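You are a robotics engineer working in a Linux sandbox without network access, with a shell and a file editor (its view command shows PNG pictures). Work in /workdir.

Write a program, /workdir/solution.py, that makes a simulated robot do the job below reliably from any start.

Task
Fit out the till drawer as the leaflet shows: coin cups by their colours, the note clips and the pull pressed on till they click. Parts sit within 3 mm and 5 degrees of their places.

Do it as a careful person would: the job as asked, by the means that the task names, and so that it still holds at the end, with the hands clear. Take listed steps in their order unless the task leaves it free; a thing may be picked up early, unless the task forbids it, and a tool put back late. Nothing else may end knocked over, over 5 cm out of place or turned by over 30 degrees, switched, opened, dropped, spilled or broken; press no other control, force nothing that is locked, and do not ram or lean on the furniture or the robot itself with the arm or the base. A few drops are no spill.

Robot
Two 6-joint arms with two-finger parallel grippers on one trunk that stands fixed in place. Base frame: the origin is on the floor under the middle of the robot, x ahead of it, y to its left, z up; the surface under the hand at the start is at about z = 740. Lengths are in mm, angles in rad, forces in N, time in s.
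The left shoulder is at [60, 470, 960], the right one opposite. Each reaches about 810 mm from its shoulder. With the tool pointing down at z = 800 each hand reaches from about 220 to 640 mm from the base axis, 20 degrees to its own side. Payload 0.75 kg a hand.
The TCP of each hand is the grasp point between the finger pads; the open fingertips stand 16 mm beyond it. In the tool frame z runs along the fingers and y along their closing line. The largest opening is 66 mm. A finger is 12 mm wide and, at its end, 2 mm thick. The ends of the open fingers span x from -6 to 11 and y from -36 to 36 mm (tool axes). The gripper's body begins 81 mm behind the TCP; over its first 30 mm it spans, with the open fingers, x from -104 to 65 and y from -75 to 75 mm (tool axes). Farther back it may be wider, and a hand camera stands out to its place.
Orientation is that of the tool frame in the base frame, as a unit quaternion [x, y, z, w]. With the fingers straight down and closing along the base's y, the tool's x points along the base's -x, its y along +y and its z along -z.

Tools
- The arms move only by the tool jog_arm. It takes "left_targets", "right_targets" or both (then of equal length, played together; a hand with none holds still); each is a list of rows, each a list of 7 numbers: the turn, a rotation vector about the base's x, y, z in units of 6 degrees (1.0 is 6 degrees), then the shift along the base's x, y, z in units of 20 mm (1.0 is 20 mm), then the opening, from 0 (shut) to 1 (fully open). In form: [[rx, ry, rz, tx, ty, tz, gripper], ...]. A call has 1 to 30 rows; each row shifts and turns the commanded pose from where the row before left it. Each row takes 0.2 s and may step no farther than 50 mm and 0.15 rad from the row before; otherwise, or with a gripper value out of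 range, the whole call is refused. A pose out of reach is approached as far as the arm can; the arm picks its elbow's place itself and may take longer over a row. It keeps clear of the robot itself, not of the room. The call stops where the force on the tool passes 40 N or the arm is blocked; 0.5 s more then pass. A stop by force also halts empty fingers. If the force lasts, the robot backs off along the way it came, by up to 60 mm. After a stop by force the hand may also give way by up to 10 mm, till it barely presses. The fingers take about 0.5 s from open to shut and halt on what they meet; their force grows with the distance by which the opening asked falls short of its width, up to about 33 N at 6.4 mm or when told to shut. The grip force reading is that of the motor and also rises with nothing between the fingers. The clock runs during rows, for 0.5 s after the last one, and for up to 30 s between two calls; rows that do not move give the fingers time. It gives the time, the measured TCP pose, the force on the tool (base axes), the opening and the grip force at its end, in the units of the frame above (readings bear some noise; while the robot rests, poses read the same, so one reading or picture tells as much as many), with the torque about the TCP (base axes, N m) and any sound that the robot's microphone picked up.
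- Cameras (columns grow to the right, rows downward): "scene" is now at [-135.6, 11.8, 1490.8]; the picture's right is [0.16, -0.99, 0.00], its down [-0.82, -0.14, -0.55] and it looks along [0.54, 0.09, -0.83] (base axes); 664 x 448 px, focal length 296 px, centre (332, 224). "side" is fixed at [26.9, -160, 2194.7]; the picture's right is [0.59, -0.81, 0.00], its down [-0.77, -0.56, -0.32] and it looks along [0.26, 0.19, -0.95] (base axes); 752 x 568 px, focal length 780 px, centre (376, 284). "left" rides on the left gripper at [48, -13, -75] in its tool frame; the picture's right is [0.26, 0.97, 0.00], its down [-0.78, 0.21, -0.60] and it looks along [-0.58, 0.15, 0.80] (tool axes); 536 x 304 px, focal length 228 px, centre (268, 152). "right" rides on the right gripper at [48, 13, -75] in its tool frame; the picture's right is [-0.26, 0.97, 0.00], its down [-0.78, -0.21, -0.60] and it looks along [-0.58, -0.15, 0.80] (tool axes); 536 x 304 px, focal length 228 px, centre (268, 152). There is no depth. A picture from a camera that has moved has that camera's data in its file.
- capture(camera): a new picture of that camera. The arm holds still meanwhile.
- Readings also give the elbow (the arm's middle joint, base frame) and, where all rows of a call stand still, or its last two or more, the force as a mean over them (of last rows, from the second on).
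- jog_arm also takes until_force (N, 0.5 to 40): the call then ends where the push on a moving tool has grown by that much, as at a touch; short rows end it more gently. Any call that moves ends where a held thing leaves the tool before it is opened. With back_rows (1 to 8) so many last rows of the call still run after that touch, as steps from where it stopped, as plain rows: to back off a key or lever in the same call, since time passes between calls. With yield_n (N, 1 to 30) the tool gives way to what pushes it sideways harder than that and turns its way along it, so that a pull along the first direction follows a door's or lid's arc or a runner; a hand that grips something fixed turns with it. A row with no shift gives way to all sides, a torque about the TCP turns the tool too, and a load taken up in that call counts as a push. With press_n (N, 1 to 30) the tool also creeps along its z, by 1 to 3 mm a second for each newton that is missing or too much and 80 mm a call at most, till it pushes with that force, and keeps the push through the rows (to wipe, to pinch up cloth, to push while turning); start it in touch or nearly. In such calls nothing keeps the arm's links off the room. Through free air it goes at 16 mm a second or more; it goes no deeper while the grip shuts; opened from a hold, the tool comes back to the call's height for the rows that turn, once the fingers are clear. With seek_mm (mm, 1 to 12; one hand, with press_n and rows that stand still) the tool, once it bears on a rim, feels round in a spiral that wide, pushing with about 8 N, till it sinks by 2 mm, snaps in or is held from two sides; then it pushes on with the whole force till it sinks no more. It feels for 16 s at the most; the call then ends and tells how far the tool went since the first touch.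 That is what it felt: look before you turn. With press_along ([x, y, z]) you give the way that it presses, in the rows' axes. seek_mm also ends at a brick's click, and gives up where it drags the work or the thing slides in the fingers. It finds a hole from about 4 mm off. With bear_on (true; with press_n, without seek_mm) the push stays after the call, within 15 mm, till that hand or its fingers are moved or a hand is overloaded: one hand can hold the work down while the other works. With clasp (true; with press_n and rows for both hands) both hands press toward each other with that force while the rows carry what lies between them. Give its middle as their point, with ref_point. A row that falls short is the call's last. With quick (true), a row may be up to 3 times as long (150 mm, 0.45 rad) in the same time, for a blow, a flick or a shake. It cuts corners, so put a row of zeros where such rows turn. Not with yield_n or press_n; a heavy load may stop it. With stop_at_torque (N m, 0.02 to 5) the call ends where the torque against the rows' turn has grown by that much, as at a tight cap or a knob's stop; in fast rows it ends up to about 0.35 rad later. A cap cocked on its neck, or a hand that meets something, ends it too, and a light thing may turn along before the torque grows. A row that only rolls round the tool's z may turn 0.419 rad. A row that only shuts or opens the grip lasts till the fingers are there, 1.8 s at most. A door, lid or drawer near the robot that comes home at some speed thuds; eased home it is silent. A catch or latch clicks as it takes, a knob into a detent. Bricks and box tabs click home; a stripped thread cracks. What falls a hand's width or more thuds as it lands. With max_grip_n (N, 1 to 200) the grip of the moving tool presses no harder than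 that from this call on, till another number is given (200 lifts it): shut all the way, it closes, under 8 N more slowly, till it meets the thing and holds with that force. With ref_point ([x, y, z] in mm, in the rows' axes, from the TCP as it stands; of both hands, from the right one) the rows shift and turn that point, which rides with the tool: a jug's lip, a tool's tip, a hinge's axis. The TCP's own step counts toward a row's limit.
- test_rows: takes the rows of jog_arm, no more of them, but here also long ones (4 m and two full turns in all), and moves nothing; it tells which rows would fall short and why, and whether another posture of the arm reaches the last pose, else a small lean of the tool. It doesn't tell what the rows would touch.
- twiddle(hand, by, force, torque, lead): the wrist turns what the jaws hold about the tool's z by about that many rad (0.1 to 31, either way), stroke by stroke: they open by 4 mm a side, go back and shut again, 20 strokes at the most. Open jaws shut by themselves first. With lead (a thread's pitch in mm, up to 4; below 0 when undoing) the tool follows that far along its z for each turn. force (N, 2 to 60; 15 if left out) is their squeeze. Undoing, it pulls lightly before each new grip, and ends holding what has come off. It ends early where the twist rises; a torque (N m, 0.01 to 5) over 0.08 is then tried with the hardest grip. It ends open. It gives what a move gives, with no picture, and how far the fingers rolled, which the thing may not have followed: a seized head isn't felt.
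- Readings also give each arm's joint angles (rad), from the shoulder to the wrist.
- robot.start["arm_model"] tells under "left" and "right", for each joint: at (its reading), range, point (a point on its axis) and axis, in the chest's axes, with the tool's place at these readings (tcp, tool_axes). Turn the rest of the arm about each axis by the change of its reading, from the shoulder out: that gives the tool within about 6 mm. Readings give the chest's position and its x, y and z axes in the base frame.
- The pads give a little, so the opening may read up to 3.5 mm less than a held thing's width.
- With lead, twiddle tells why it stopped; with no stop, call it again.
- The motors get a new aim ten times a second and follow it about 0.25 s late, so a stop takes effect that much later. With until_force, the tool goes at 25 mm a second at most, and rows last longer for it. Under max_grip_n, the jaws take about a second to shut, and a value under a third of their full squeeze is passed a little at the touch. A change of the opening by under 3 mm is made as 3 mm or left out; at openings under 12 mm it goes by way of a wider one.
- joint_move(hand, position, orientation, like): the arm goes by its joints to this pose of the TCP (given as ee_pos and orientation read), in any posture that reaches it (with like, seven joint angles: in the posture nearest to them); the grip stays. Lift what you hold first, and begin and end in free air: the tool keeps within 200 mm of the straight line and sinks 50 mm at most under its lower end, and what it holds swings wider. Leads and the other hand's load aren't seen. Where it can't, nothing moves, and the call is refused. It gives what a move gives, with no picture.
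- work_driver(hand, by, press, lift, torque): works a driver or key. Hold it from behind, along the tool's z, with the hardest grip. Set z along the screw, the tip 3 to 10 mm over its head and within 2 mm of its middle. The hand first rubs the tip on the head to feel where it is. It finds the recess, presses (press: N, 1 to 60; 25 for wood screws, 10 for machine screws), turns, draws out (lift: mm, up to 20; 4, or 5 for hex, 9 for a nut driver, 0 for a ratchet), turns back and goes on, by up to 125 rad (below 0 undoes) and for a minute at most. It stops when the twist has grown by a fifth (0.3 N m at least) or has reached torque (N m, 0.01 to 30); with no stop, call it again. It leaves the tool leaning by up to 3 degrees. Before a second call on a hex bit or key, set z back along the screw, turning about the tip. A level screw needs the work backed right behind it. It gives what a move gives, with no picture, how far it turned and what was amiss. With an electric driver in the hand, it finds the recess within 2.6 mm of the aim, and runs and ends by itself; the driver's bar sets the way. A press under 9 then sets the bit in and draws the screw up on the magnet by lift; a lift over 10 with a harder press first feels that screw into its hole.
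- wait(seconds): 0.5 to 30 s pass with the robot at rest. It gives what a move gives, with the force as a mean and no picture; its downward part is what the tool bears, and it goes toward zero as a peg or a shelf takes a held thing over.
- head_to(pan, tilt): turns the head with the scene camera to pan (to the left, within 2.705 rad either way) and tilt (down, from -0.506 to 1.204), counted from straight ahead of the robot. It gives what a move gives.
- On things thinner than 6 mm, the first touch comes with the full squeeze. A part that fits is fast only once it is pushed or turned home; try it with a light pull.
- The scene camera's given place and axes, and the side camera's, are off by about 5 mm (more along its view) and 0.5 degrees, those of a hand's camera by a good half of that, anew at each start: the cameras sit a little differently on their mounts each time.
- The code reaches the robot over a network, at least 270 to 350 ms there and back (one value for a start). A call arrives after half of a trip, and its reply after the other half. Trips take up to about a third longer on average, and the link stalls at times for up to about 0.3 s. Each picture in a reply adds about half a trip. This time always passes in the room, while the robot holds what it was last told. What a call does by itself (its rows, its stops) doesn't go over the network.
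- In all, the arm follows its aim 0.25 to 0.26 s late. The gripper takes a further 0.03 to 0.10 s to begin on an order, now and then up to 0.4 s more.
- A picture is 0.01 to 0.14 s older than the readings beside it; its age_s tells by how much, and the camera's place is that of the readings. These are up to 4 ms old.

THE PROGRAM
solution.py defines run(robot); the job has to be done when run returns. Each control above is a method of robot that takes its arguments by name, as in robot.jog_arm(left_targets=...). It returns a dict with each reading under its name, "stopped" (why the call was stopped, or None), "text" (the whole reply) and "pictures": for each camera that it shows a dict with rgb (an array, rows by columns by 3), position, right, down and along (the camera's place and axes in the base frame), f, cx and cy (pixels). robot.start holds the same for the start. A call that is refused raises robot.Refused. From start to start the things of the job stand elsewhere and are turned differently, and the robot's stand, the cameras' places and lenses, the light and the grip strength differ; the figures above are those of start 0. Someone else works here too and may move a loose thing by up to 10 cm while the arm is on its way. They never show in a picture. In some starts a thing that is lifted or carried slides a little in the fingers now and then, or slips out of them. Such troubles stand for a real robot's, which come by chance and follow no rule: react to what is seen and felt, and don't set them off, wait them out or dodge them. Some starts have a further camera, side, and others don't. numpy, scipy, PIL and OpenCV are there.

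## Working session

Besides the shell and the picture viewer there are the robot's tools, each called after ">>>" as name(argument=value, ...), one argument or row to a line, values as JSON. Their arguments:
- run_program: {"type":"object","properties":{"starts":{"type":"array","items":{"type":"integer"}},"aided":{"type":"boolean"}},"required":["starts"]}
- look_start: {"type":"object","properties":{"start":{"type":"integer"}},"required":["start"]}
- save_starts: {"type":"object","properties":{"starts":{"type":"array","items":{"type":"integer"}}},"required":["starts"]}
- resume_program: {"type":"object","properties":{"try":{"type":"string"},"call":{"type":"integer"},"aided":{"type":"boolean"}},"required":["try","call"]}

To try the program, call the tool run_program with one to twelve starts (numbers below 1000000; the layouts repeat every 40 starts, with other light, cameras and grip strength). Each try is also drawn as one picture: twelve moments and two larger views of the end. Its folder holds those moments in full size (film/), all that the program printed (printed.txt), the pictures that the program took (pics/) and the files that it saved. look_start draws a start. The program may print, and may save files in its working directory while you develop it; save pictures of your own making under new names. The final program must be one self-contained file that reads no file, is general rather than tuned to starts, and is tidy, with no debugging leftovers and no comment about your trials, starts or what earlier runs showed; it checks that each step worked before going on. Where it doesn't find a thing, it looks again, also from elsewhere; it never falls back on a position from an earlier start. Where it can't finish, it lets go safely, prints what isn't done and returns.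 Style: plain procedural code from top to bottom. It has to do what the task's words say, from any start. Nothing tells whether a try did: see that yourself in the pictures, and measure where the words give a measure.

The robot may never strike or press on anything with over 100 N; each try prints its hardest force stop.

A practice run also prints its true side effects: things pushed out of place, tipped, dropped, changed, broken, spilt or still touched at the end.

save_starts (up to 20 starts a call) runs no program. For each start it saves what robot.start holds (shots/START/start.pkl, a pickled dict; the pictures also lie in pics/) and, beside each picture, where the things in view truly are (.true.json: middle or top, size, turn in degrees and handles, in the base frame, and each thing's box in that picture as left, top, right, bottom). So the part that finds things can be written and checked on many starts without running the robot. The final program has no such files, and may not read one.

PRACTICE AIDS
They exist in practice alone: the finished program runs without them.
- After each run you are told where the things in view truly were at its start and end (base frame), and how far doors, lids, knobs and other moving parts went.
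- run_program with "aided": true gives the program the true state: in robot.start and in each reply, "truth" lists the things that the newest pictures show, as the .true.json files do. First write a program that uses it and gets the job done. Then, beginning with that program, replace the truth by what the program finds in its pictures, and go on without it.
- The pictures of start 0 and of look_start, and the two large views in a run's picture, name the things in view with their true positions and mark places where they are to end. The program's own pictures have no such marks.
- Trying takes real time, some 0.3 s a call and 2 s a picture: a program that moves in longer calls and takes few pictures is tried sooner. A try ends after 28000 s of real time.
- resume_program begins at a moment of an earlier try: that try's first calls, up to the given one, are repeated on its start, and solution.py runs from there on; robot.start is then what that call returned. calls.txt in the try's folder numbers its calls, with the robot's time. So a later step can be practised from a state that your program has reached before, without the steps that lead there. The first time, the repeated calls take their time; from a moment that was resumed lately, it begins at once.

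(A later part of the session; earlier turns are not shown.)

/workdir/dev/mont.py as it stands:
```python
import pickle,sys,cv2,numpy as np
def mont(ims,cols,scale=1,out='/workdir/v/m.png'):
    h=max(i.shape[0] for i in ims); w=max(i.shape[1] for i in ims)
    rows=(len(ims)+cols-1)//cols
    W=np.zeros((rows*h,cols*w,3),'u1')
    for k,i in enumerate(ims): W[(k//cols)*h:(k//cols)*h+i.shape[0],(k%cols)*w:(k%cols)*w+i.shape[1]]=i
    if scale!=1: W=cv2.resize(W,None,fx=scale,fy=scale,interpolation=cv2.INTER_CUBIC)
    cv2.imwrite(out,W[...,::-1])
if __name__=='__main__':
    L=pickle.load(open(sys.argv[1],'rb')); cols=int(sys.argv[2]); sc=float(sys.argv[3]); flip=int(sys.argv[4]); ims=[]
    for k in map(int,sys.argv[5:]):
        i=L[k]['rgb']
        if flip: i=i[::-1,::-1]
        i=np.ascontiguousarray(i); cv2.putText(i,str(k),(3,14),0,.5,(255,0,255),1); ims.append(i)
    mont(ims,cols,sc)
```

View /workdir/v/m.png

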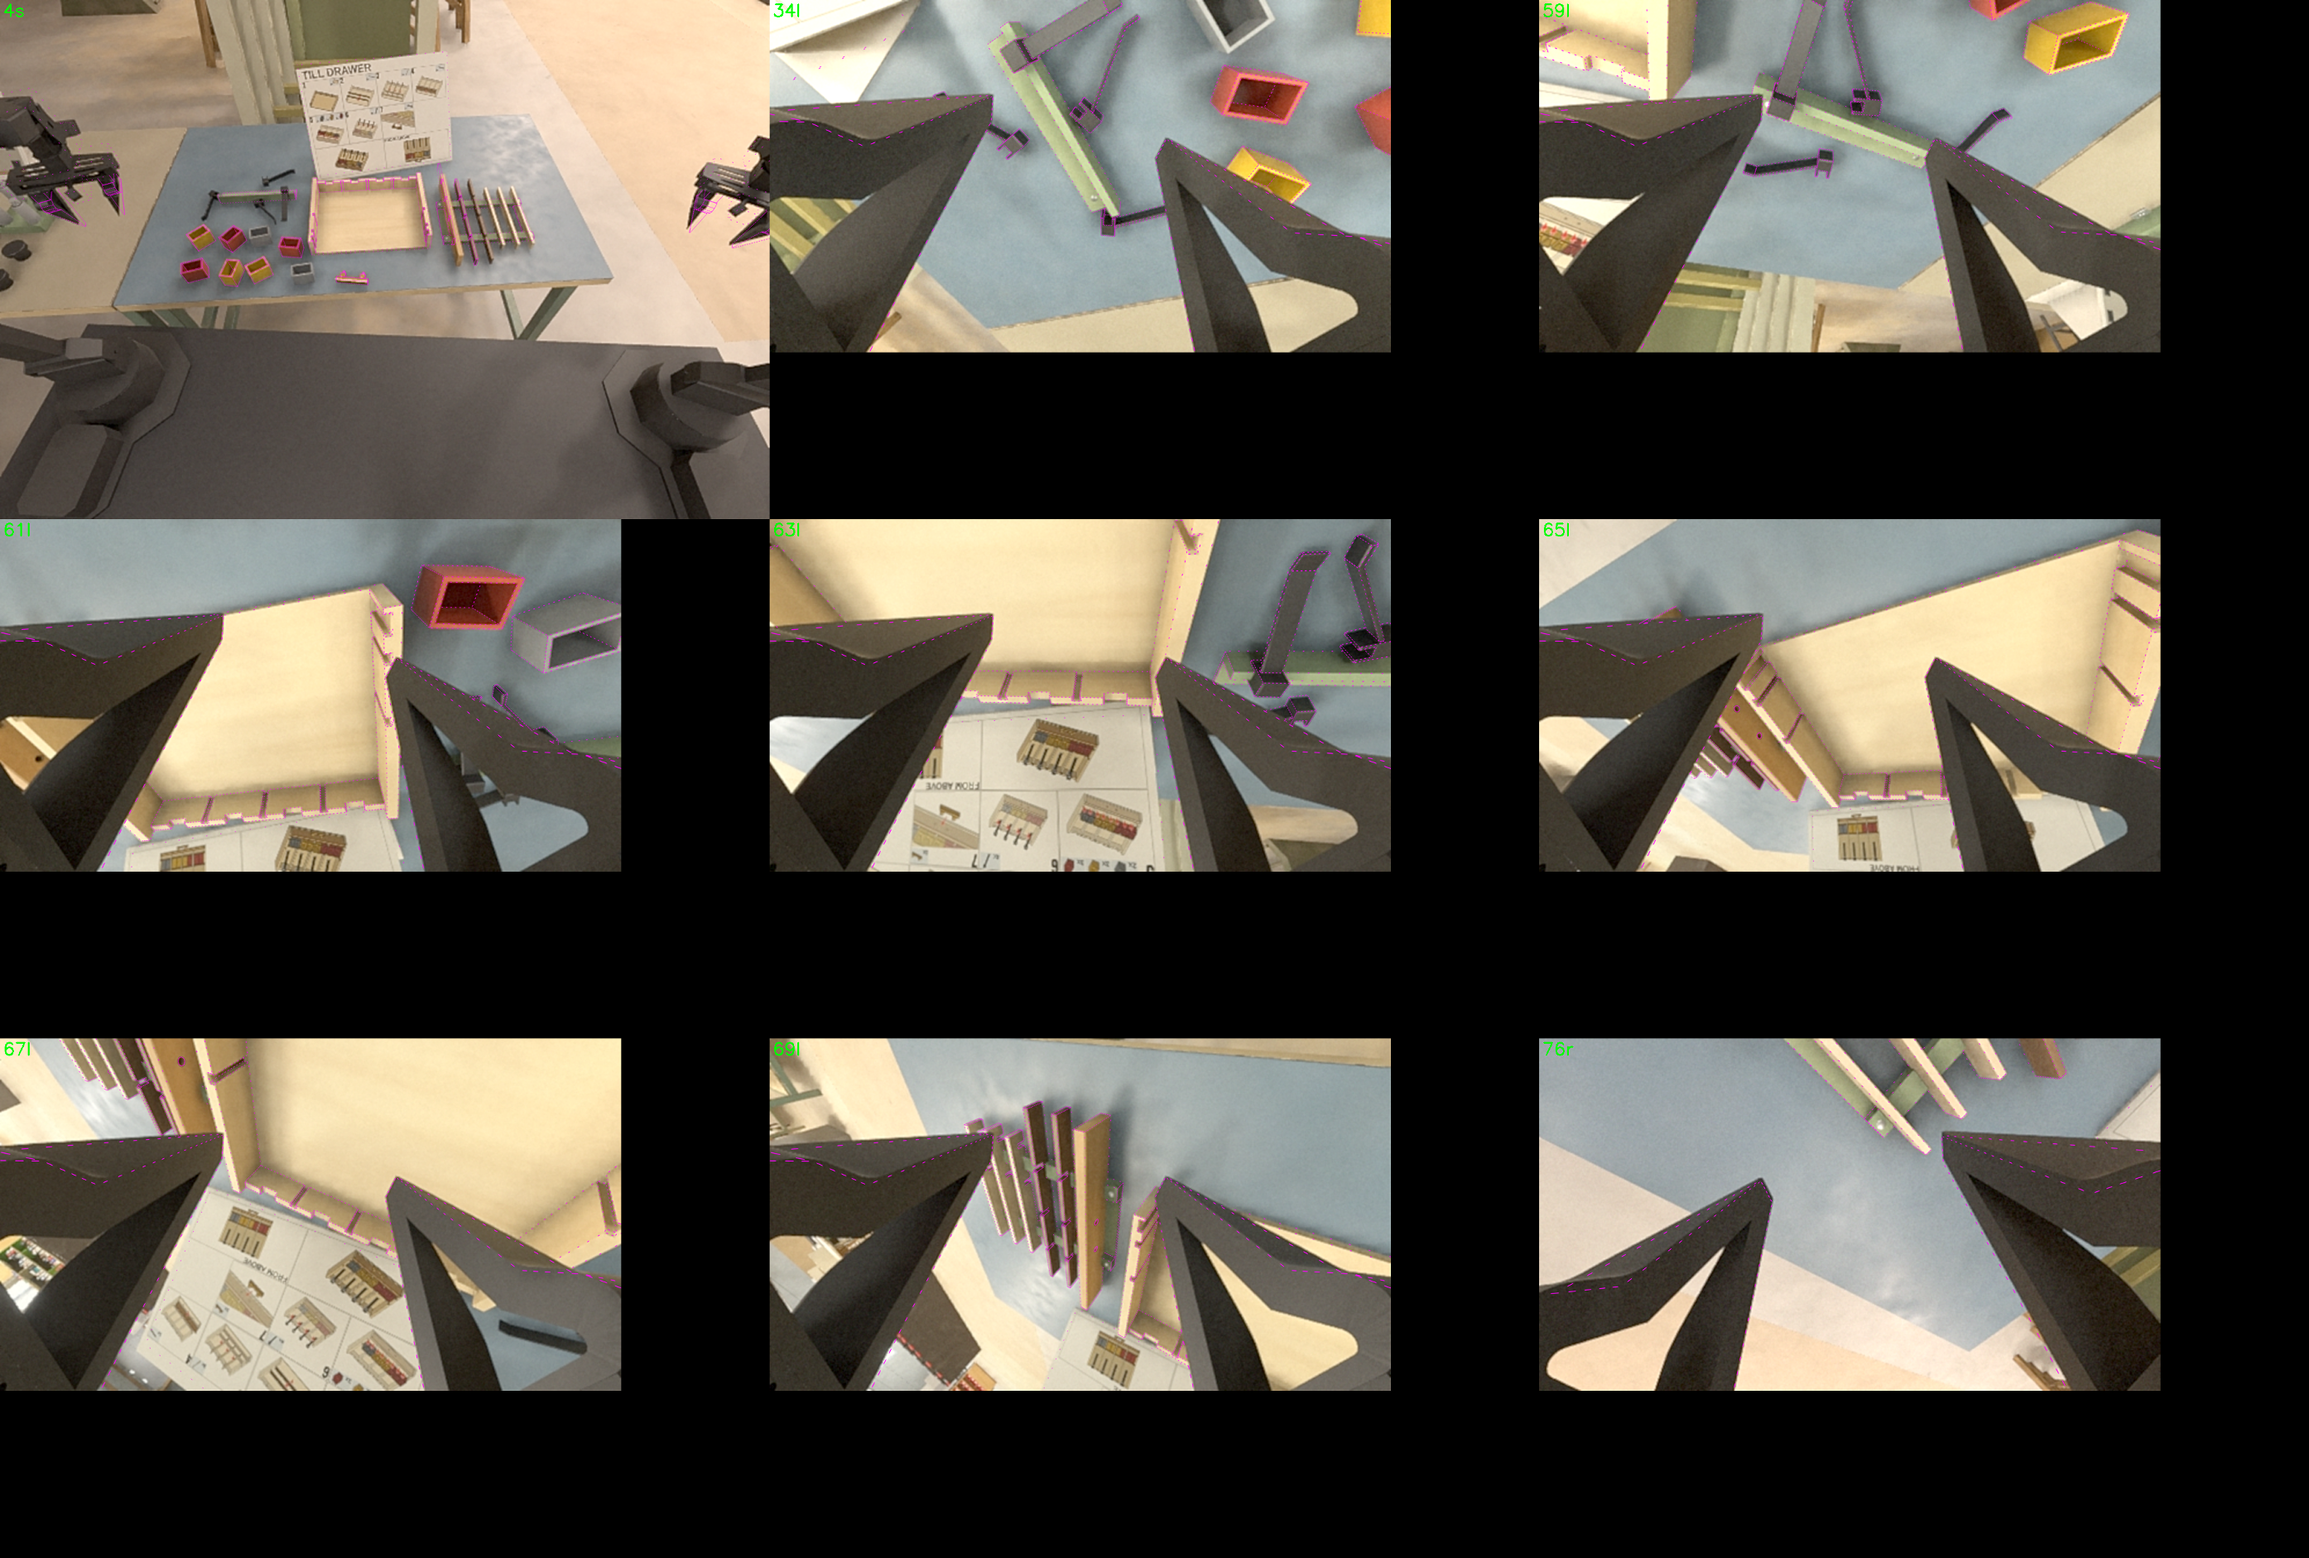

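```bash
cd /workdir/dev; grep -nE "finds|detect|confirmed|gone|STEP|survey" ../runs/042_start100/trace.txt | cut -c1-220 | grep -v "{}" | sed -n 14,75p; cat ../src/14_box.py
```

```text
51:35 83   detect grey cup 0.66 [439. 280. 760.] True
53:35 83   detect note clip 0.66 [483. 231. 768.] True
55:35 83   detect note clip 0.61 [474. 339. 767.] True
59:35 83   detect note clip 0.44 [589. 229. 750.] True
61:37 89   confirmed grey cup 0.58
64:39 93   confirmed note clip 0.79
66:41 96   confirmed note clip 0.78
70:43 98   unconfirmed note clip False 0.32
71:43 98   finds left {'note clip': [0.75, 0.74, 0.74, 0.73]}
73:43 98   detect note clip 0.73 [584. 225. 750.] True
75:45 103   confirmed note clip 0.62
84:49 115   gone long divider
86:49 115   finds right {'long divider': [0.72, 0.72, 0.47, 0.4], 'short divider': [0.76, 0.76, 0.68, 0.64], 'front': [0.57, 0.55, 0.38, 0.3], 'red cup': [], 'yellow cup': [0.06, 0.06, 0.06, 0.06], 'grey cup': [0.16, 0.1
89:49 115   detect short divider 0.76 [ 402. -341.  757.] True
92:49 115   detect long divider 0.72 [ 399. -303.  758.] True
95:49 115   detect short divider 0.68 [ 408. -417.  758.] True
98:49 115   detect short divider 0.64 [ 405. -379.  757.] True
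101:49 115   detect front 0.57 [ 405. -219.  763.] True
103:51 121   finds scene {'red cup': [0.21, 0.15, 0.15, 0.14], 'yellow cup': [0.67, 0.65, 0.65, 0.64]}
105:51 121   detect yellow cup 0.67 [337. 326. 760.] True
120:53 126   gone pull
122:53 126   finds left {'red cup': [0.65, 0.11], 'yellow cup': [0.62, 0.62], 'grey cup': [0.14, 0.12, 0.12, 0.11], 'note clip': [0.63, 0.6, 0.17, 0.16], 'pull': [0.37, 0.36, 0.32, 0.31]}
125:53 126   detect red cup 0.65 [194. 264. 760.] True
128:53 126   detect yellow cup 0.62 [264. 285. 760.] True
143:55 131   finds left {'grey cup': [0.6, 0.6, 0.59, 0.59], 'note clip': [0.66, 0.66, 0.49, 0.38], 'pull': [0.66, 0.0, 0.0, 0.0]}
145:55 131   detect pull 0.66 [246. -85. 748.] True
150:55 131   detect grey cup 0.6 [225.  76. 760.] False
153:55 131   detect grey cup 0.6 [225.  76. 760.] True
158:58 141   confirmed grey cup 0.55
173:60 144   finds right {'note clip': [0.22, 0.19, 0.16, 0.14]}
190:62 148   finds right {'note clip': [0.16, 0.12, 0.11, 0.1]}
204:64 151   finds right {'note clip': [0.04, 0.0, 0.0, 0.0]}
207:66 154   finds right {'note clip': [0.1, 0.1, 0.08, 0.07]}
223:69 161   finds left {'note clip': [0.75, 0.74, 0.22, 0.19]}
232:71 164   finds left {'note clip': [0.77, 0.77, 0.75, 0.61]}
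251:73 168   finds left {'note clip': [0.73, 0.73, 0.16, 0.15]}
261:75 171   finds left {'note clip': [0.75, 0.74, 0.63, 0.39]}
267:77 174   finds left {'note clip': [0.0, 0.0, 0.0, 0.0]}
282:79 178   finds left {'note clip': [0.11, 0.09, 0.07, 0.07]}
289:81 181   finds left {'note clip': [0.66, 0.65, 0.26, 0.23]}
295:83 185   finds left {'note clip': [0.14, 0.0, 0.0, 0.0]}
308:85 188   finds left {'note clip': [0.11, 0.1, 0.1, 0.08]}
311:88 199   finds right {'note clip': [0.0, 0.0, 0.0, 0.0]}
326:90 202   finds right {'note clip': [0.3, 0.28, 0.28, 0.23]}
338:92 206   finds right {'note clip': [0.27, 0.26, 0.1, 0.09]}
340:94 209   finds right {'note clip': [0.26, 0.25, 0.24, 0.24]}
348:96 213   finds right {'note clip': [0.2, 0.14, 0.14, 0.13]}
358:98 216   finds right {'note clip': [0.34, 0.31, 0.3, 0.24]}
360:100 220   finds right {'note clip': [0.11, 0.1, 0.1, 0.09]}
361:102 223 STEP -2 note clip cpu 38 real 205
371:117 252 STEP 5 front cpu 43 real 233
424:154 324 STEP 14 note clip cpu 44 real 306
496:194 398 STEP 18 pull cpu 46 real 391
626:258 516 STEP -1 pull cpu 51 real 557
# ---------------------------------------------------------------- sliding the box within reach

def check_box():
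    """Where the last picture has missed the box, the head's camera decides whether it is gone."""
    box, first = world.box, world.box.quality
    if box.seen is False and not look(world.scene, box) and max(first, box.quality) < .35:
        lose(box)
        raise Trouble('the box is not where it was')


def see_box(camera, *things):
    """Like look, for a picture that must show the box."""
    loosen(world.box, spread_of((.3, .3, 0), (0, 0, .06)))
    seen = look(camera, *things)
    check_box()
    return seen


def roomy(arm, frames, openings, place):
    """Some of the tool frames, counted from the box, that have room when the parts before the place are in."""
    bodies = [(world.box.shape, np.eye(4))] + [(earlier.kind.shape, earlier.M) for earlier in world.places[:place.number]]
    down = frames[:, Z, Z] < -.45
    frames = frames[down][hand_room(arm, frames[down], np.resize(openings, len(frames))[down], bodies, 3, 0) > .5]
    return frames[rng.permutation(len(frames))[:60]]


def reach_costs(spots, place, passing=PASSING):
    """How awkward a place is for the arms, with the box at each of the frames. The table must be under the place."""
    def least(arm, frames, openings, run_up=0):
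        frames = roomy(arm, frames, openings, place)
        return np.max([descent_strain(arm, spots[:, None] @ shift(y=-back) @ frames) for back in {0, run_up}], 0).min(1, initial=40)

    kind, firm = place.kind, place.kind.grasps.costs < 2
    grasps = np.vstack([shift(*-1.5 * place.way) @ place.M @ turn @ kind.grasps.frames[firm] for turn in kind.alike])
    sides = [np.sign(pose(part)[Y, 3]) for part in loose_parts() if part.kind is kind and abs(pose(part)[Y, 3]) > 170]
    costs = np.array([least(arm, grasps, kind.grasps.widths[firm] + 4, RUN_UP * place.way[Y])
                      + passing * np.mean(np.array(sides or [0]) == -arm.side) for arm in world.arms])
    if place.way[Y]:
        costs += [least(other(arm), back_wall_grasps()[0], 26) for arm in world.arms]
    support = over_table(apply(spots @ place.M, kind.shape.corners.reshape(-1, 3))).min(1)
    return costs.min(0) + np.clip(5 - support, 0, 20)


def box_paths(goals):
    return np.array([between(pose(world.box), goal, 6) for goal in goals])


def best_spot(places, wedged=None):
    """The frame to which the box is best slid for the places, and off a wedged part, with the parts that are in the way; or None."""
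    start, count = pose(world.box), 3000
    goals = start @ spin(Z, rng.uniform(-.4, .4, count))
    goals[:, :2, 3] += rng.normal(size=(count, 2)) * rng.uniform(20, 170, (count, 1))
    corners, rim = apply(goals, RIM), np.vstack([np.linspace(a, b, 14) for a, b in zip(RIM, np.roll(RIM, 1, 0))])
    on_table = (over_table(corners) > (-45 if places[0].kind.snaps else 10)) & (corners[..., X] > PLATFORM + 55)
    goals = np.concatenate([[start], goals[on_table.all(1) & (norm(goals[:, :2, 3] - [400, 0], axis=1) < 200)][:500]])
    swept = apply(box_paths(goals), rim)
    costs = norm(goals[:, :3, 3] - start[:3, 3], axis=1) / 100 + 6 * (np.arange(len(goals)) > 0)
    costs += np.maximum(15 - over_table(apply(goals, RIM)).min(1), 0) / 5
    blocked = []
    for thing in [fixture for fixture in world.fixtures if known(fixture)] + loose_parts():
        M = pose(thing)
        outline = ConvexHull(apply(M, thing.shape.corners.reshape(-1, 3))[:, :2]).equations
        room = (swept[..., :2] @ outline[:, :2].T + outline[:, 2]).max(3).min(2)
        blocks = (room.min(1) < min(room[0, 0] - 2, 14)) & ~in_box(M[:3, 3])
        costs += np.where(blocks, np.inf if thing.kind.grasps is None or thing.shape.radius > 100 or thing is wedged else 7, 0)
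        costs += 3 * np.maximum(55 - room[:, -1], 0) * (thing is wedged)
        blocked.append((thing, blocks))
    able = np.flatnonzero(costs < np.inf)
    costs[able] += sum(reach_costs(goals[able], place) * (3 if place is places[0] else 1) for place in places)
    best = costs.argmin()
    dev_note('box cost', costs[0], costs[best], goals[best][:2, 3], gap(start, goals[best])[5] / DEG, [t.name for t, b in blocked if b[best]])  # dev
    return (goals[best], [thing for thing, blocks in blocked if blocks[best]]) if best else None


def grip_box(arm, grasp, width):
    arm.opening = 66.
    travel(arm, shift(z=HOVER) @ pose(world.box) @ grasp)
    see_box(arm.camera)
    arm.opening = width + 14
    slide(arm, shift(z=25) @ pose(world.box) @ grasp, 15)
    slide(arm, pose(world.box) @ grasp, 7)
    set_fingers(arm, 0, max_grip_n=200)
    loosen(world.box, spread_of((2, 2, 0), (0, 0, .7)))
    dev_note('box grip', arm.name, width, arm.width)  # dev
    if not width - 5.5 < arm.width < width + 7:
        raise Trouble('the fingers did not close on the box as they should')


def release_box(arms):
    for arm in arms:
        arm.opening = arm.width + 16
    if arms:
        send(*map(standing, arms))
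    for arm in arms:
        lift(arm)


def box_grips(goal):
    """Which hands take the box by which grasps, to slide it to a frame: both, if they can."""
    grasps, (left, right) = world.box.kind.grasps, world.arms
    frames = pose(world.box) @ grasps.frames
    around = bodies_on_table(world.box, *(place.part for place in world.places))
    costs = [stance_cost(arm, frames, grasps.widths + 14, bodies_on_table()) + grasps.costs
             + stance_cost(arm, goal @ grasps.frames, grasps.widths + 16, around) for arm in world.arms]
    span = cdist(frames[:, :3, 3], frames[:, :3, 3])
    pairs = np.where(span > 170, costs[0][:, None] + costs[1] - span / 60, np.inf)
    for i, j in zip(*np.unravel_index(cheapest(pairs.ravel(), 40), pairs.shape)):
        imagine(left, frames[i])
        left.sweep = [(0, 0, HOVER)]
        room = arm_room(right, backward(right.side, np.array([frames[j], shift(z=HOVER) @ frames[j]])), 20, bodies_of(left))
        imagine(left)
        left.sweep = ()
        if room.min() > 15:
            return [(left, i), (right, j)]
    side, index = np.unravel_index(np.argmin(costs), np.shape(costs))
    if costs[side][index] == np.inf:
        raise Trouble('the box cannot be gripped')
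    return [(world.arms[side], index)]


def slide_box(goal):
    grips = box_grips(goal)
    arms = [arm for arm, _ in grips]
    for arm in world.arms:
        park(arm)
    for arm, index in grips:
        grip_box(arm, world.box.kind.grasps.frames[index], world.box.kind.grasps.widths[index])
    start = pose(world.box)
    path = between(start, goal, 4 + int(np.abs(apply(goal, RIM) - apply(start, RIM)).max() / 12))[1:]
    holds = [inv(start) @ wanted(arm) for arm in arms]
    try:
        send(*[(arm, rows_along(arm, backward(arm.side, path @ hold))) for arm, hold in zip(arms, holds)])
    finally:
        moved = np.mean([gap(start, arm.M @ inv(hold)) for arm, hold in zip(arms, holds)], 0)
        put(world.box, None, shift(*moved[:2]) @ start @ spin(Z, moved[5]), world.box.kind.leeway)
        release_box(arms)
    see_box(arms[-1].camera)
    dev_note('slid', gap(pose(world.box), goal) * [1, 1, 1, 57, 57, 57])  # dev


def move_aside(part, keep_off):
    """Sets a part down elsewhere."""
    onward = np.tile(part.kind.rest_costs[:part.kind.usual or None].min(0).clip(max=10), (2, 1))
    for _ in range(5):
        _, arm, index, extra = best_pick([part], onward)
        hold = arm, part.kind.grasps.frames[index], part.kind.grasps.widths[index]
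        spots = (free_spot(part, rest, [hold], keep_off) for rest, cost in zip(part.kind.rests, part.kind.rest_costs[:, index]) if cost < np.inf)
        M = next((M for M in spots if M is not None), None)
        if M is None:
            onward[int(arm is world.arms[1])] = np.inf
        elif take(part, arm, index, extra):
            lift(arm)
            return set_down(arm, M)
    raise Trouble('the %s cannot be moved aside' % part.name)


def bring_box(places, wedged=None):
    """Slides the box to where the arms reach the places well, or off a wedged part. False if that is not worth it."""
    empty_hands()
    for n in range(1 if wedged else 3):
        find_lost()
        spot = best_spot(places, wedged)
        if spot is None:
            return n > 0
        goal, parts = spot
        for part in parts:
            move_aside(part, [(world.box_room, M) for M in box_paths([goal])[0]])
        slide_box(goal)
    return True


def make_room(part, places):
    """For a part that cannot be taken: slides the box off it, or else pushes the part."""
    part.misses = 0
    if not inspect(part):
        return lose(part)
    skin = apply(pose(part), part.shape.skin)
    beside_box = not in_box(skin.mean(0)) and room_around(skin, [(world.box.shape, pose(world.box))], 30, -np.inf).min() < 25
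    if not (beside_box and bring_box(places, part)):
        nudge(part)
```

```bash
cd /workdir/dev; python3 ov.py 042_start100 3 0.6 35 41 53 69 71 73 75 81 4
```

```text
(no output)
```

View /workdir/v/m.png

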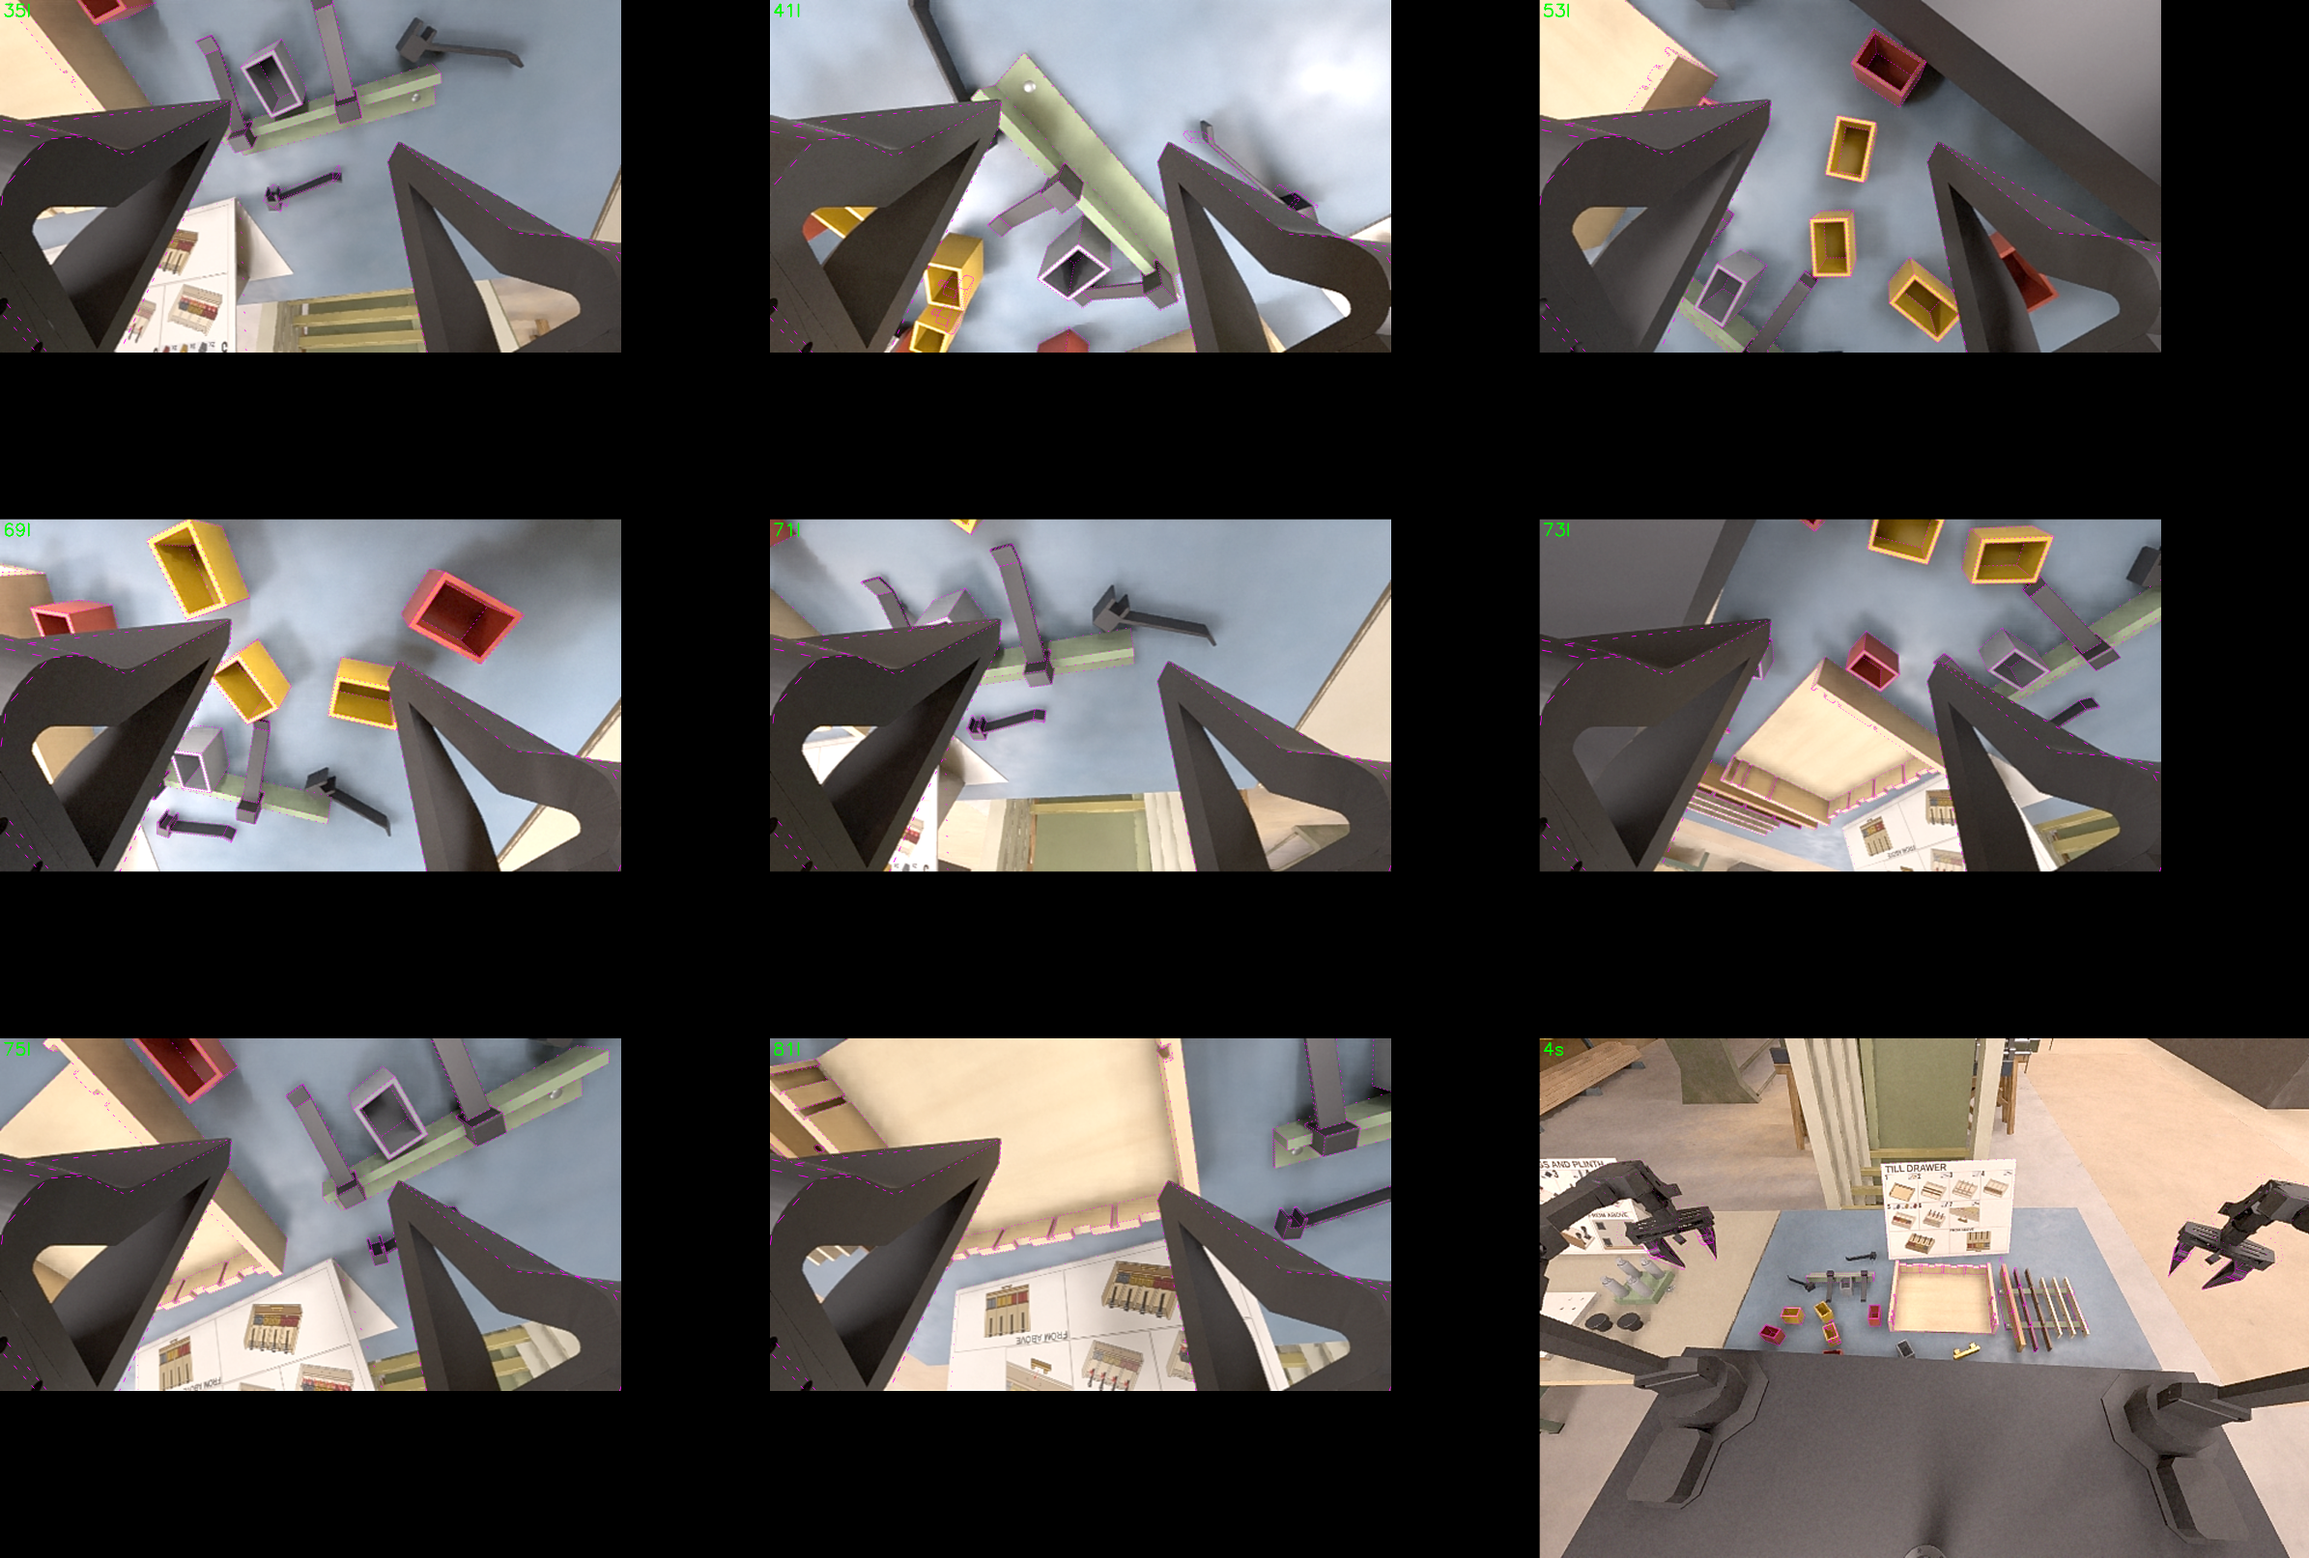

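```bash
cd /workdir/dev; python3 ov.py 042_start100 2 0.6 35:260:0 71:220:20; cat ../src/11_kinds.py; python3 st.py 040 -3 | head; grep -nE "detect note|STEP" ../runs/040_start100/trace.txt | cut -c1-120 | head -50
```

```text
# ---------------------------------------------------------------- the kinds of things, and how a hand can hold them

PAD, TIP = np.array([2.3, 0, 11]), np.array([2.6, 0, 16])
PASSING, SETTING_DOWN, RUN_UP = 6., 6., 27.


def grasps_on(shape, sites):
    """All ways to pinch a shape. A site is (point between the pads, closing direction, width, cost)."""
    rows = []
    for point, across, width, cost in sites:
        base = shift(*point)
        base[:3, :3] = Rotation.align_vectors([across], [[0, 1, 0]])[0].as_matrix()
        rows += [(base @ spin(Y, lean) @ spin(Z, turn) @ shift(*-PAD), width, cost)
                 for lean in np.arange(0, 360, 15) * DEG for turn in (0, np.pi)]
    frames, widths, costs = map(np.array, zip(*rows))
    clear = np.all([hand_room(arm, frames, widths + 2, [(shape, np.eye(4))], 2, -np.inf) > .5 for arm in world.arms], 0)
    return Record(frames=frames[clear], widths=widths[clear], costs=costs[clear])


def make_kind(name, shape, sites=(), turns=(np.eye(4),), landings=(), alike=(), unlike=(), **more):
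    """turns: the ways it can be set on the table, the usual ones first. landings: more ways in which it may end a fall.
    homes: the frames it can have in its holder.
    Turned by a frame in alike it is the same; by one in unlike it only looks much the same."""
    traits = dict(usual=1, plain=True, force=200, holder=None, least=16, sure=.42, fair=.38, push=12, snaps=False,
                  yaws=(-np.pi, np.pi), leeway=spread_of((6, 6, .5), (.4, .4, min(8, 300 / shape.radius))))
    return Record(name=name, shape=shape, grasps=grasps_on(shape, sites) if sites else None, unlike=unlike,
                  rests=[resting(shape, turn) for turn in turns], landings=[resting(shape, turn) for turn in landings],
                  alike=np.array([np.eye(4), *alike]), **{**traits, **more})


def make_kinds():
    ex, ey, ez = np.eye(3)
    upright, half = [np.eye(4)], [spin(axis, np.pi) for axis in (X, Y, Z)]
    flat, aside = ([spin(axis, s * np.pi / 2) for s in (-1, 1)] for axis in (X, Y))

    def board(name, shape, spots, turns, **more):
        _, thick, tall = shape.high - shape.low
        sites = [((x, 0, s * (tall / 2 - 9)), ey, round(thick), (x / 70) ** 2) for x in spots for s in (-1, 1)]
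        sites += [((x, s * (5 - thick / 4), 0), ez, tall, 2 + (x / 70) ** 2) for x in spots for s in (-1, 1)]
        homes = np.array([shift(0, y, 4 + tall / 2) @ turn for y in np.arange(-170, 171, 2) for turn in upright + half[2:]])
        pokes = [((x, 0, tall / 2), np.pi / 2) for x in spots]
        return make_kind(name, shape, sites, turns, holder='rack', homes=homes, pokes=pokes,
                         leeway=spread_of((5, 5, 2), (1, 1, 2)), **more)

    walls = [((x, 111, 34), ey, 10, 0) for x in (-130, -88, -56, -16, 16, 56, 88, 130)] + [((0, 111, 40), ey, 10, 1)]
    walls += [((x, y, 44), ex, 11, 0) for x in (-146.5, 146.5) for y in (-91, -53, -5, 40, 85)]
    kinds = [make_kind('box', box_shape(), walls, least=60, fair=.47, leeway=spread_of((7, 7, .1), (.03, .03, 2))),
             make_kind('leaflet', leaflet_shape(), yaws=(-2.1, -1), sure=.35, leeway=spread_of((10, 10, .5), (.4, .6, 3))),
             make_kind('rack', rack_shape(), sure=.22), make_kind('rail', rail_shape(), sure=.35),
             board('long divider', divider_shape(290, SHORT_SLOTS, 1, 'walnut'), (-96, -48, -18, 18, 48, 96), flat,
                   landings=upright + half[:1], alike=half[2:], unlike=half[:1], usual=0, entry=46, guided=40, push=0),
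             board('short divider', divider_shape(208, (-87, -31), -1, 'birch'), (-59, -10, 20, 50, 78), flat,
                   landings=upright + half[:1], unlike=half, usual=0, entry=34, guided=8),
             board('front', front_shape(), (-90, -45, 0, 45, 90), upright + flat, unlike=half[2:], entry=46, guided=40)]
    sites = [(np.multiply(point, s), *more) for s in (-1, 1) for point, *more in
             [((0, 0, 14.5), ey, 49, 0), ((0, 0, 13.5), ex, 32, .5), ((12, 0, 0), ey, 49, 2), ((0, 19, 0), ex, 32, 2)]]
    pokes = [((0, 23 * s, 20), np.pi / 2) for s in (-1, 1)] + [((14.5 * s, 0, 20), 0) for s in (-1, 1)]
    kinds += [make_kind(colour + ' cup', cup_shape(colour), sites, upright + [flat[0], aside[0], half[0]], alike=half[2:],
                        unlike=half[:1], entry=40, guided=18, pokes=pokes, force=15, push=6, plain=colour != 'grey') for colour in ('red', 'yellow', 'grey')]
    sites = [((0, 0, 13.5), ex, 20, .5), ((0, 0, 13.3), ey, 16.4, 0), ((0, 0, 16), ey, 16.4, 2),
             ((0, 0, -8), ey, 16.4, 3), ((0, 0, 6), ex, 20, 2)]
    sites += [((0, y, z), across, width, 2) for y, z in [(-36, -8.3), (-60, -18.3)] for across, width in [(ex, 16.2), ((0, -.385, .923), 2.7)]]
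    kinds.append(make_kind('note clip', clip_shape(), sites, aside + [spin(X, -12.5 * DEG), spin(X, 155 * DEG)], holder='rail',
                           homes=np.array([shift(x, 0, 27.3) @ turn for x in np.arange(-100, 101, 2) for turn in upright + half[2:]]),
                           usual=2, plain=False, entry=10.5, guided=6, pokes=[((0, 0, 16.5), yaw) for yaw in (0, np.pi / 2)], push=28, snaps=True))
    sites = [((x, -10, z), ey, 10, abs(x) / 10) for x in (-7, 0, 7) for z in (-6, 6)]
    sites += [((x, -10, 0), ez, 15.6, 2 + abs(x) / 20) for x in (-30, 0, 30)]
    kinds.append(make_kind('pull', pull_shape(), sites, upright + flat[1:], alike=half[1:2], entry=8, guided=5, push=0, snaps=True))
    return {kind.name: kind for kind in kinds}


def list_places():
    """The leaflet's steps: which kind of part goes where in the box, and along which way.
    Cups come in on a slant, which sets the first of two against its wall and the second against the first.
    The pull leans out a little, which keeps the inner finger off the front."""
    ex, ey, ez = np.eye(3)
    places = []

    def add(name, M, way=-ez, slant=0 * ex, beyond=0 * ex):
        kind = world.kinds[name]
        setting = SETTING_DOWN + 3 * (1 - np.eye(2))[:, None] + 6 * (np.arange(len(kind.rests)) >= kind.usual)[:, None]
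        places.append(Record(number=len(places), kind=kind, M=M, way=way, slant=slant, beyond=beyond, part=None, clicks=0, done=False, box_tries=0,
                             passing=np.full(2, PASSING), setting=setting))

    for y in LONG_SLOTS[::-1]:
        add('long divider', shift(0, y, FLOOR + 13))
    for x in SHORT_SLOTS:
        add('short divider', shift(x, 6, FLOOR + 13) @ spin(Z, np.pi / 2))
    add('front', shift(0, FRONT_SLOT, FLOOR + 23))
    for k, colour in enumerate(3 * ['red'] + 3 * ['yellow'] + 2 * ['grey']):
        side = -1 if k < 6 else 1
        add(colour + ' cup', shift(NOTCHES[k // 2] + side * (16.5, -16.5)[k % 2], np.mean(LONG_SLOTS), FLOOR + 20),
            slant=.16 * side * ex, beyond=(1.5, 4.9)[k % 2] * side * ex)
    for x in NOTCHES:
        add('note clip', shift(x, 111, 36))
    add('pull', shift(0, FRONT_SLOT, FLOOR + 23) @ spin(X, 3 * DEG) @ shift(y=-13), ey)
    return places


def add_thing(kind):
    return add_node(kind.name, None, None, spread_of(0, 0), kind.shape, kind=kind, seen=None, last=None,
                    misses=0, inspected=False, leads=np.zeros(0))
46:34 73   detect note clip 0.67 [474. 337. 767.] True
48:34 73   detect note clip 0.6 [483. 229. 767.] True
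111:43 98   detect note clip 0.71 [586. 223. 750.] True
257:60 137   detect note clip 0.58 [579. 171. 750.] True
336:71 164   detect note clip 0.48 [ 352. -565.  757.] True
337:73 168 STEP -2 note clip cpu 40 real 166
339:73 168 STEP 0 long divider cpu 41 real 167
379:103 224 STEP 1 long divider cpu 43 real 226
467:154 326 STEP 2 short divider cpu 46 real 329
535:202 421 STEP 3 short divider cpu 47 real 422
599:238 494 STEP 4 short divider cpu 49 real 495
667:272 560 STEP 5 front cpu 51 real 568
753:314 642 STEP 6 red cup cpu 52 real 654
806:343 702 STEP 7 red cup cpu 53 real 705
866:375 765 STEP 8 red cup cpu 54 real 771
1063:447 918 STEP 9 yellow cup cpu 72 real 904
1127:475 973 STEP 10 yellow cup cpu 73 real 975
1206:517 1058 STEP 11 yellow cup cpu 75 real 1049
1296:554 1136 STEP 12 grey cup cpu 77 real 1142
1380:582 1200 STEP 13 grey cup cpu 79 real 1210
1476:628 1298 STEP 14 note clip cpu 81 real 1309
1584:659 1362 STEP 15 note clip cpu 83 real 1410
1936:751 1531 STEP 16 note clip cpu 89 real 1786
2066:796 1628 STEP 17 note clip cpu 91 real 1921
2083:806 1645   detect note clip 0.47 [ 421. -429.  752.] True
2098:815 1664   detect note clip 0.67 [ 594. -214.  751.] True
2121:826 1687   detect note clip 0.47 [ 181. -400.  751.] False
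2125:826 1687   detect note clip 0.46 [ 183. -403.  754.] False
2131:828 1691   detect note clip 0.51 [ 162. -507.  751.] True
2173:828 1691 STEP 18 pull cpu 110 real 1983
2319:874 1790 STEP -1 pull cpu 113 real 2139
```

View /workdir/v/m.png

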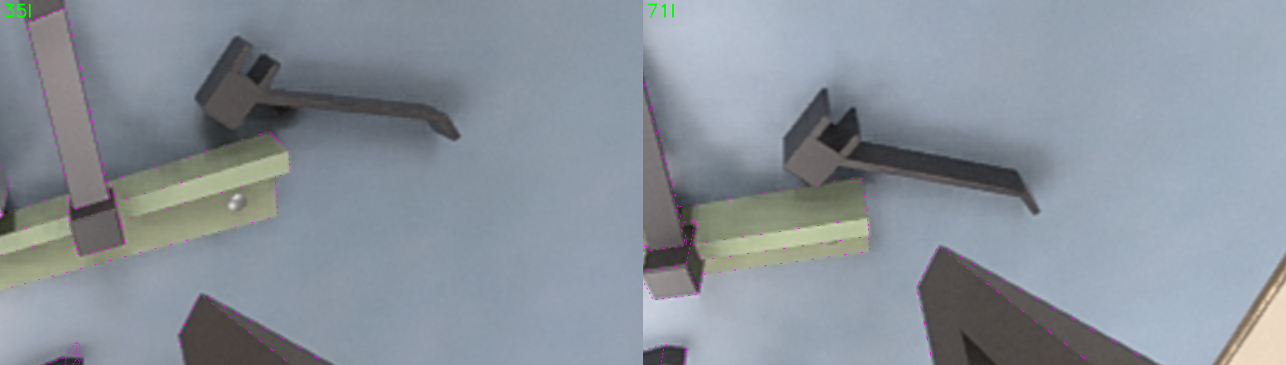

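```bash
cd /workdir/dev; cat ck.py lib.py; ls; ls ../runs/042_start100 | head -30; cat ../src/04_shapes.py | sed -n '/def clip_shape/,/^def pull/p;/def rail_shape/,/^def [a-q]/p'
```

```text
from lib import *
def load(run, call=None):
    d=glob.glob('/workdir/runs/'+run+'*')[0]
    calls=sorted(int(f.split('ck_')[1][:-4]) for f in glob.glob(d+'/ck_*.pkl'))
    call=calls[0] if call is None else max(c for c in calls if c<=call)
    _,_,w=pickle.load(open('%s/ck_%d.pkl'%(d,call),'rb')); vars(world).update(vars(w)); return call
"""loads src/*.py into this namespace, plus drawing helpers"""
import os; os.environ['OMP_NUM_THREADS']=os.environ['OPENBLAS_NUM_THREADS']='1'
import glob,pickle,time,sys
for _f in sorted(glob.glob('/workdir/src/[0-9]*.py')): exec(compile(open(_f).read(),_f,'exec'))
np.set_printoptions(precision=2,suppress=True,linewidth=170)
from mont import mont
def overlay(pic,bodies,show=None,scale=2,gamma=.7,up=np.array([0,0,-1.])):
    im=cv2.resize((np.clip(pic.rgb/np.percentile(pic.rgb,98),0,1)**gamma*255).astype('u1'),None,fx=scale,fy=scale,interpolation=cv2.INTER_CUBIC)
    sc=stage(pic,bodies,up)
    for k,(s,M) in enumerate(bodies):
        if show is not None and k not in show: continue
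        P=apply(M,s.points); ok=P[:,2]>15; uv=project(pic,P); ok&=(uv>0).all(1)&(uv<pic.size).all(1)
        if not ok.any(): continue
        P=P[ok]; tn=s.tangents[ok]@M[:3,:3].T; v=trace(pic,sc,uv[ok])[0]>P[:,2]-.3
        for a,b in zip(project(pic,(P-.45*tn)[v]),project(pic,(P+.45*tn)[v])):
            cv2.line(im,tuple((((a+.5)*scale-.5)*16).astype(int).tolist()),tuple((((b+.5)*scale-.5)*16).astype(int).tolist()),(255,0,255),1,cv2.LINE_AA,4)
    return im
def campose(p):
    M=shift(*p['position']); M[:3,:3]=Rotation.from_matrix(np.array([p['right'],p['down'],p['along']]).T).as_matrix(); return M
def mount0(s):
    r=np.array([.256*s,.9667,0]); a=np.array([-.577,.1528*s,.8022]); M=shift(48,-13.3*s,-74.2); M[:3,:3]=Rotation.from_matrix(np.array([r,np.cross(a,r),a]).T).as_matrix(); return M
def shapefit(build,b,free,colour,groups,iters=5,step=2.5,wide=2.,lim=2.):
    """groups: list of dict(views=[dict(pic,M (camera<-group frame),arg,others)], G (group frame->shape, refined), S prior cov)"""
    b=dict(b)
    for it in range(iters):
        cache={}; H=np.eye(len(free))*.02; g=np.zeros(len(free)); sc=[]; keep=[]
        for gr in groups:
            gr.setdefault('t',np.zeros(6)); A=inv(gr['S']); ga=-A@gr['t']; B=np.zeros((6,len(free)))
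            for v in gr['views']:
                arg=v.get('arg')
                if arg not in cache:
                    mk=lambda b:build(b) if arg is None else build(b,arg)
                    P0=mk(b); S=solid(P0,colour,step); rows=edge_samples(P0,step)
                    pts=lambda P:np.array([P[k][i]+(P[k][j]-P[k][i])*t for k,i,j,t in rows])
                    base=pts(P0); from scipy.spatial import cKDTree; ix=cKDTree(base).query(S.points)[1]
                    cache[arg]=S,np.stack([(pts(mk({**b,k:b[k]+.01}))-base)[ix]/.01 for k in free],2)
                S,dP=cache[arg]; M=v['M']@gr['G']@frame_of(gr['t']); v['body']=(S,M); up=v.get('up',np.array([0,0,-1.]))
                if 'own' in v:
                    f=fit_edges(v['pic'],S,M,v['own'],v.get('others',[]),up)
                    if f is None: continue
                    M=M@frame_of(f.twist); v['body']=(S,M)
                e=visible_edges(v['pic'],S,M,v.get('others',[]),up)
                if len(e.index)<10: continue
                s=max(.8,wide*.6**it); off,st=edge_peaks(v['pic'],e,int(3*s+2))
                w=st*np.exp(-.5*(off/s)**2); W=w.sum(1); y=(w*off).sum(1)/(W+1e-12); W=W/(W+.15); sc.append(W.mean()); v['score']=W.mean(); W=W/(2+len(W)/60)
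                Js=np.einsum('ni,nik->nk',e.slope[:,:3],dP[e.index]); J=e.slope; Wm=np.diag(W)
                if 'own' in v:
                    y=y+J@f.twist; Wm=Wm-Wm@J@inv(J.T@Wm@J+inv(v['own']))@J.T@Wm
                A=A+J.T@Wm@J; ga+=J.T@Wm@y; B+=J.T@Wm@Js; H+=Js.T@Wm@Js; g+=Js.T@Wm@y
            H-=B.T@inv(A)@B; g-=B.T@inv(A)@ga; keep.append((gr,A,ga,B))
        d=np.clip(np.linalg.solve(H,g),-lim,lim)
        for gr,A,ga,B in keep: gr['t']=gr['t']+np.linalg.solve(A,ga-B@d)
        for k,x in zip(free,d): b[k]=round(b[k]+float(x),2)
    print(np.percentile(sc,[10,50,90]),' '.join(f'{k}={b[k]}±{s:.1f}' for k,s in zip(free,np.sqrt(np.diag(inv(H))))))
    return b
def SD(*a): return np.diag(np.array(a,float)*[1,1,1,DEG,DEG,DEG])**2
def setup0(start):
    world.nodes=[]; world.cov=np.zeros((0,0))
    world.upper_arm=solid([block(-30,85,-35,35,-20,330)],'black',12); world.forearm=solid([block(-30,30,-35,35,-30,320)],'black',12)
    world.arms=[add_arm('left',1,start),add_arm('right',-1,start)]
    return {a.name:a for a in world.arms}
def fake_start(L):
    st=dict(next(p for p in L if 'left_ee_pos' in p['state'])['state']); st['pictures']={}
    for h,s in(('left',1),('right',-1)):
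        C=forward(s,read_joints(st,h,s))@mount0(s); st['pictures'][h]=dict(position=C[:3,3],right=C[:3,0],down=C[:3,1],along=C[:3,2])
    return st
def truthpose(t): return shift(*t['centre'])@spin(Z,t['yaw']*DEG)
__pycache__
build.py
cfg.json
ck.py
e1.py
e2.py
e3.py
e30.py
e31.py
e32.py
e33.py
e34.py
ex.py
exp.py
fake.py
finger.pkl
found9.pkl
hooks.py
jg.py
kin.py
lib.py
mkck.py
models.py
mont.py
mv.py
names.py
ov.py
p1.py
p2.py
p3.py
pm.py
shapefit.py
shapes1.pkl
st.py
sub.py
t1.py
t10.py
t11.py
t12.py
t13.py
t14.py
t15.py
t16.py
t17.py
t2.py
t20.py
t21.py
t22.py
t23.py
t24.py
t25.py
t3.py
t30.py
t31.py
t32.py
t33.py
t34.py
t4.py
t40.py
t41.py
t42.py
t5.py
t50.py
t51.py
t52.py
t53.py
t54.py
t55.py
t56.py
t57.py
t6.py
t60.py
t61.py
t62.py
t63.py
t64.py
t65.py
t7.py
t8.py
t9.py
tr.sh
vc.py
views58.pkl
calls.txt
ck_102.pkl
ck_102_223.0.t
ck_117.pkl
ck_117_251.7.t
ck_154.pkl
ck_154_324.1.t
ck_194.pkl
ck_194_397.6.t
ck_258.pkl
ck_258_516.5.t
film
film.png
jogs.pkl
pics
printed.txt
solution.py
trace.txt
v
views.pkl
def clip_shape():
    """Origin between the jaws' roots; the tongue points to -y."""
    bends = [(-8.2, 3.3), (-77, -25.4), (-89.3, -21.8)]
    tongue = [prism([(y, z + t) for y, z in bends[k:k + 2] for t in (-1.45, 1.45)], X, -8.1, 8.1) for k in (0, 1)]
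    return solid([block(-10, 10, -8.2, 8.2, 0, 16.5)] + [block(-10, 10, 5.4 * s, 8.2 * s, -10.5, 0) for s in (-1, 1)] + tongue, 'black')


def pull_shape():
def rail_shape():
    return solid([block(-107, 107, -4.6, 4.6, 0, 27.3), block(-107, 107, 4.6, 34, 0, 4.3)], 'green')


def rack_shape():
    return solid([block(52 * s, 72 * s, -118, 118, 0, 14) for s in (-1, 1)]
                 + [block(-52, 52, 98 * s, 118 * s, 0, 3.7) for s in (-1, 1)], 'green')


def leaflet_shape():
```

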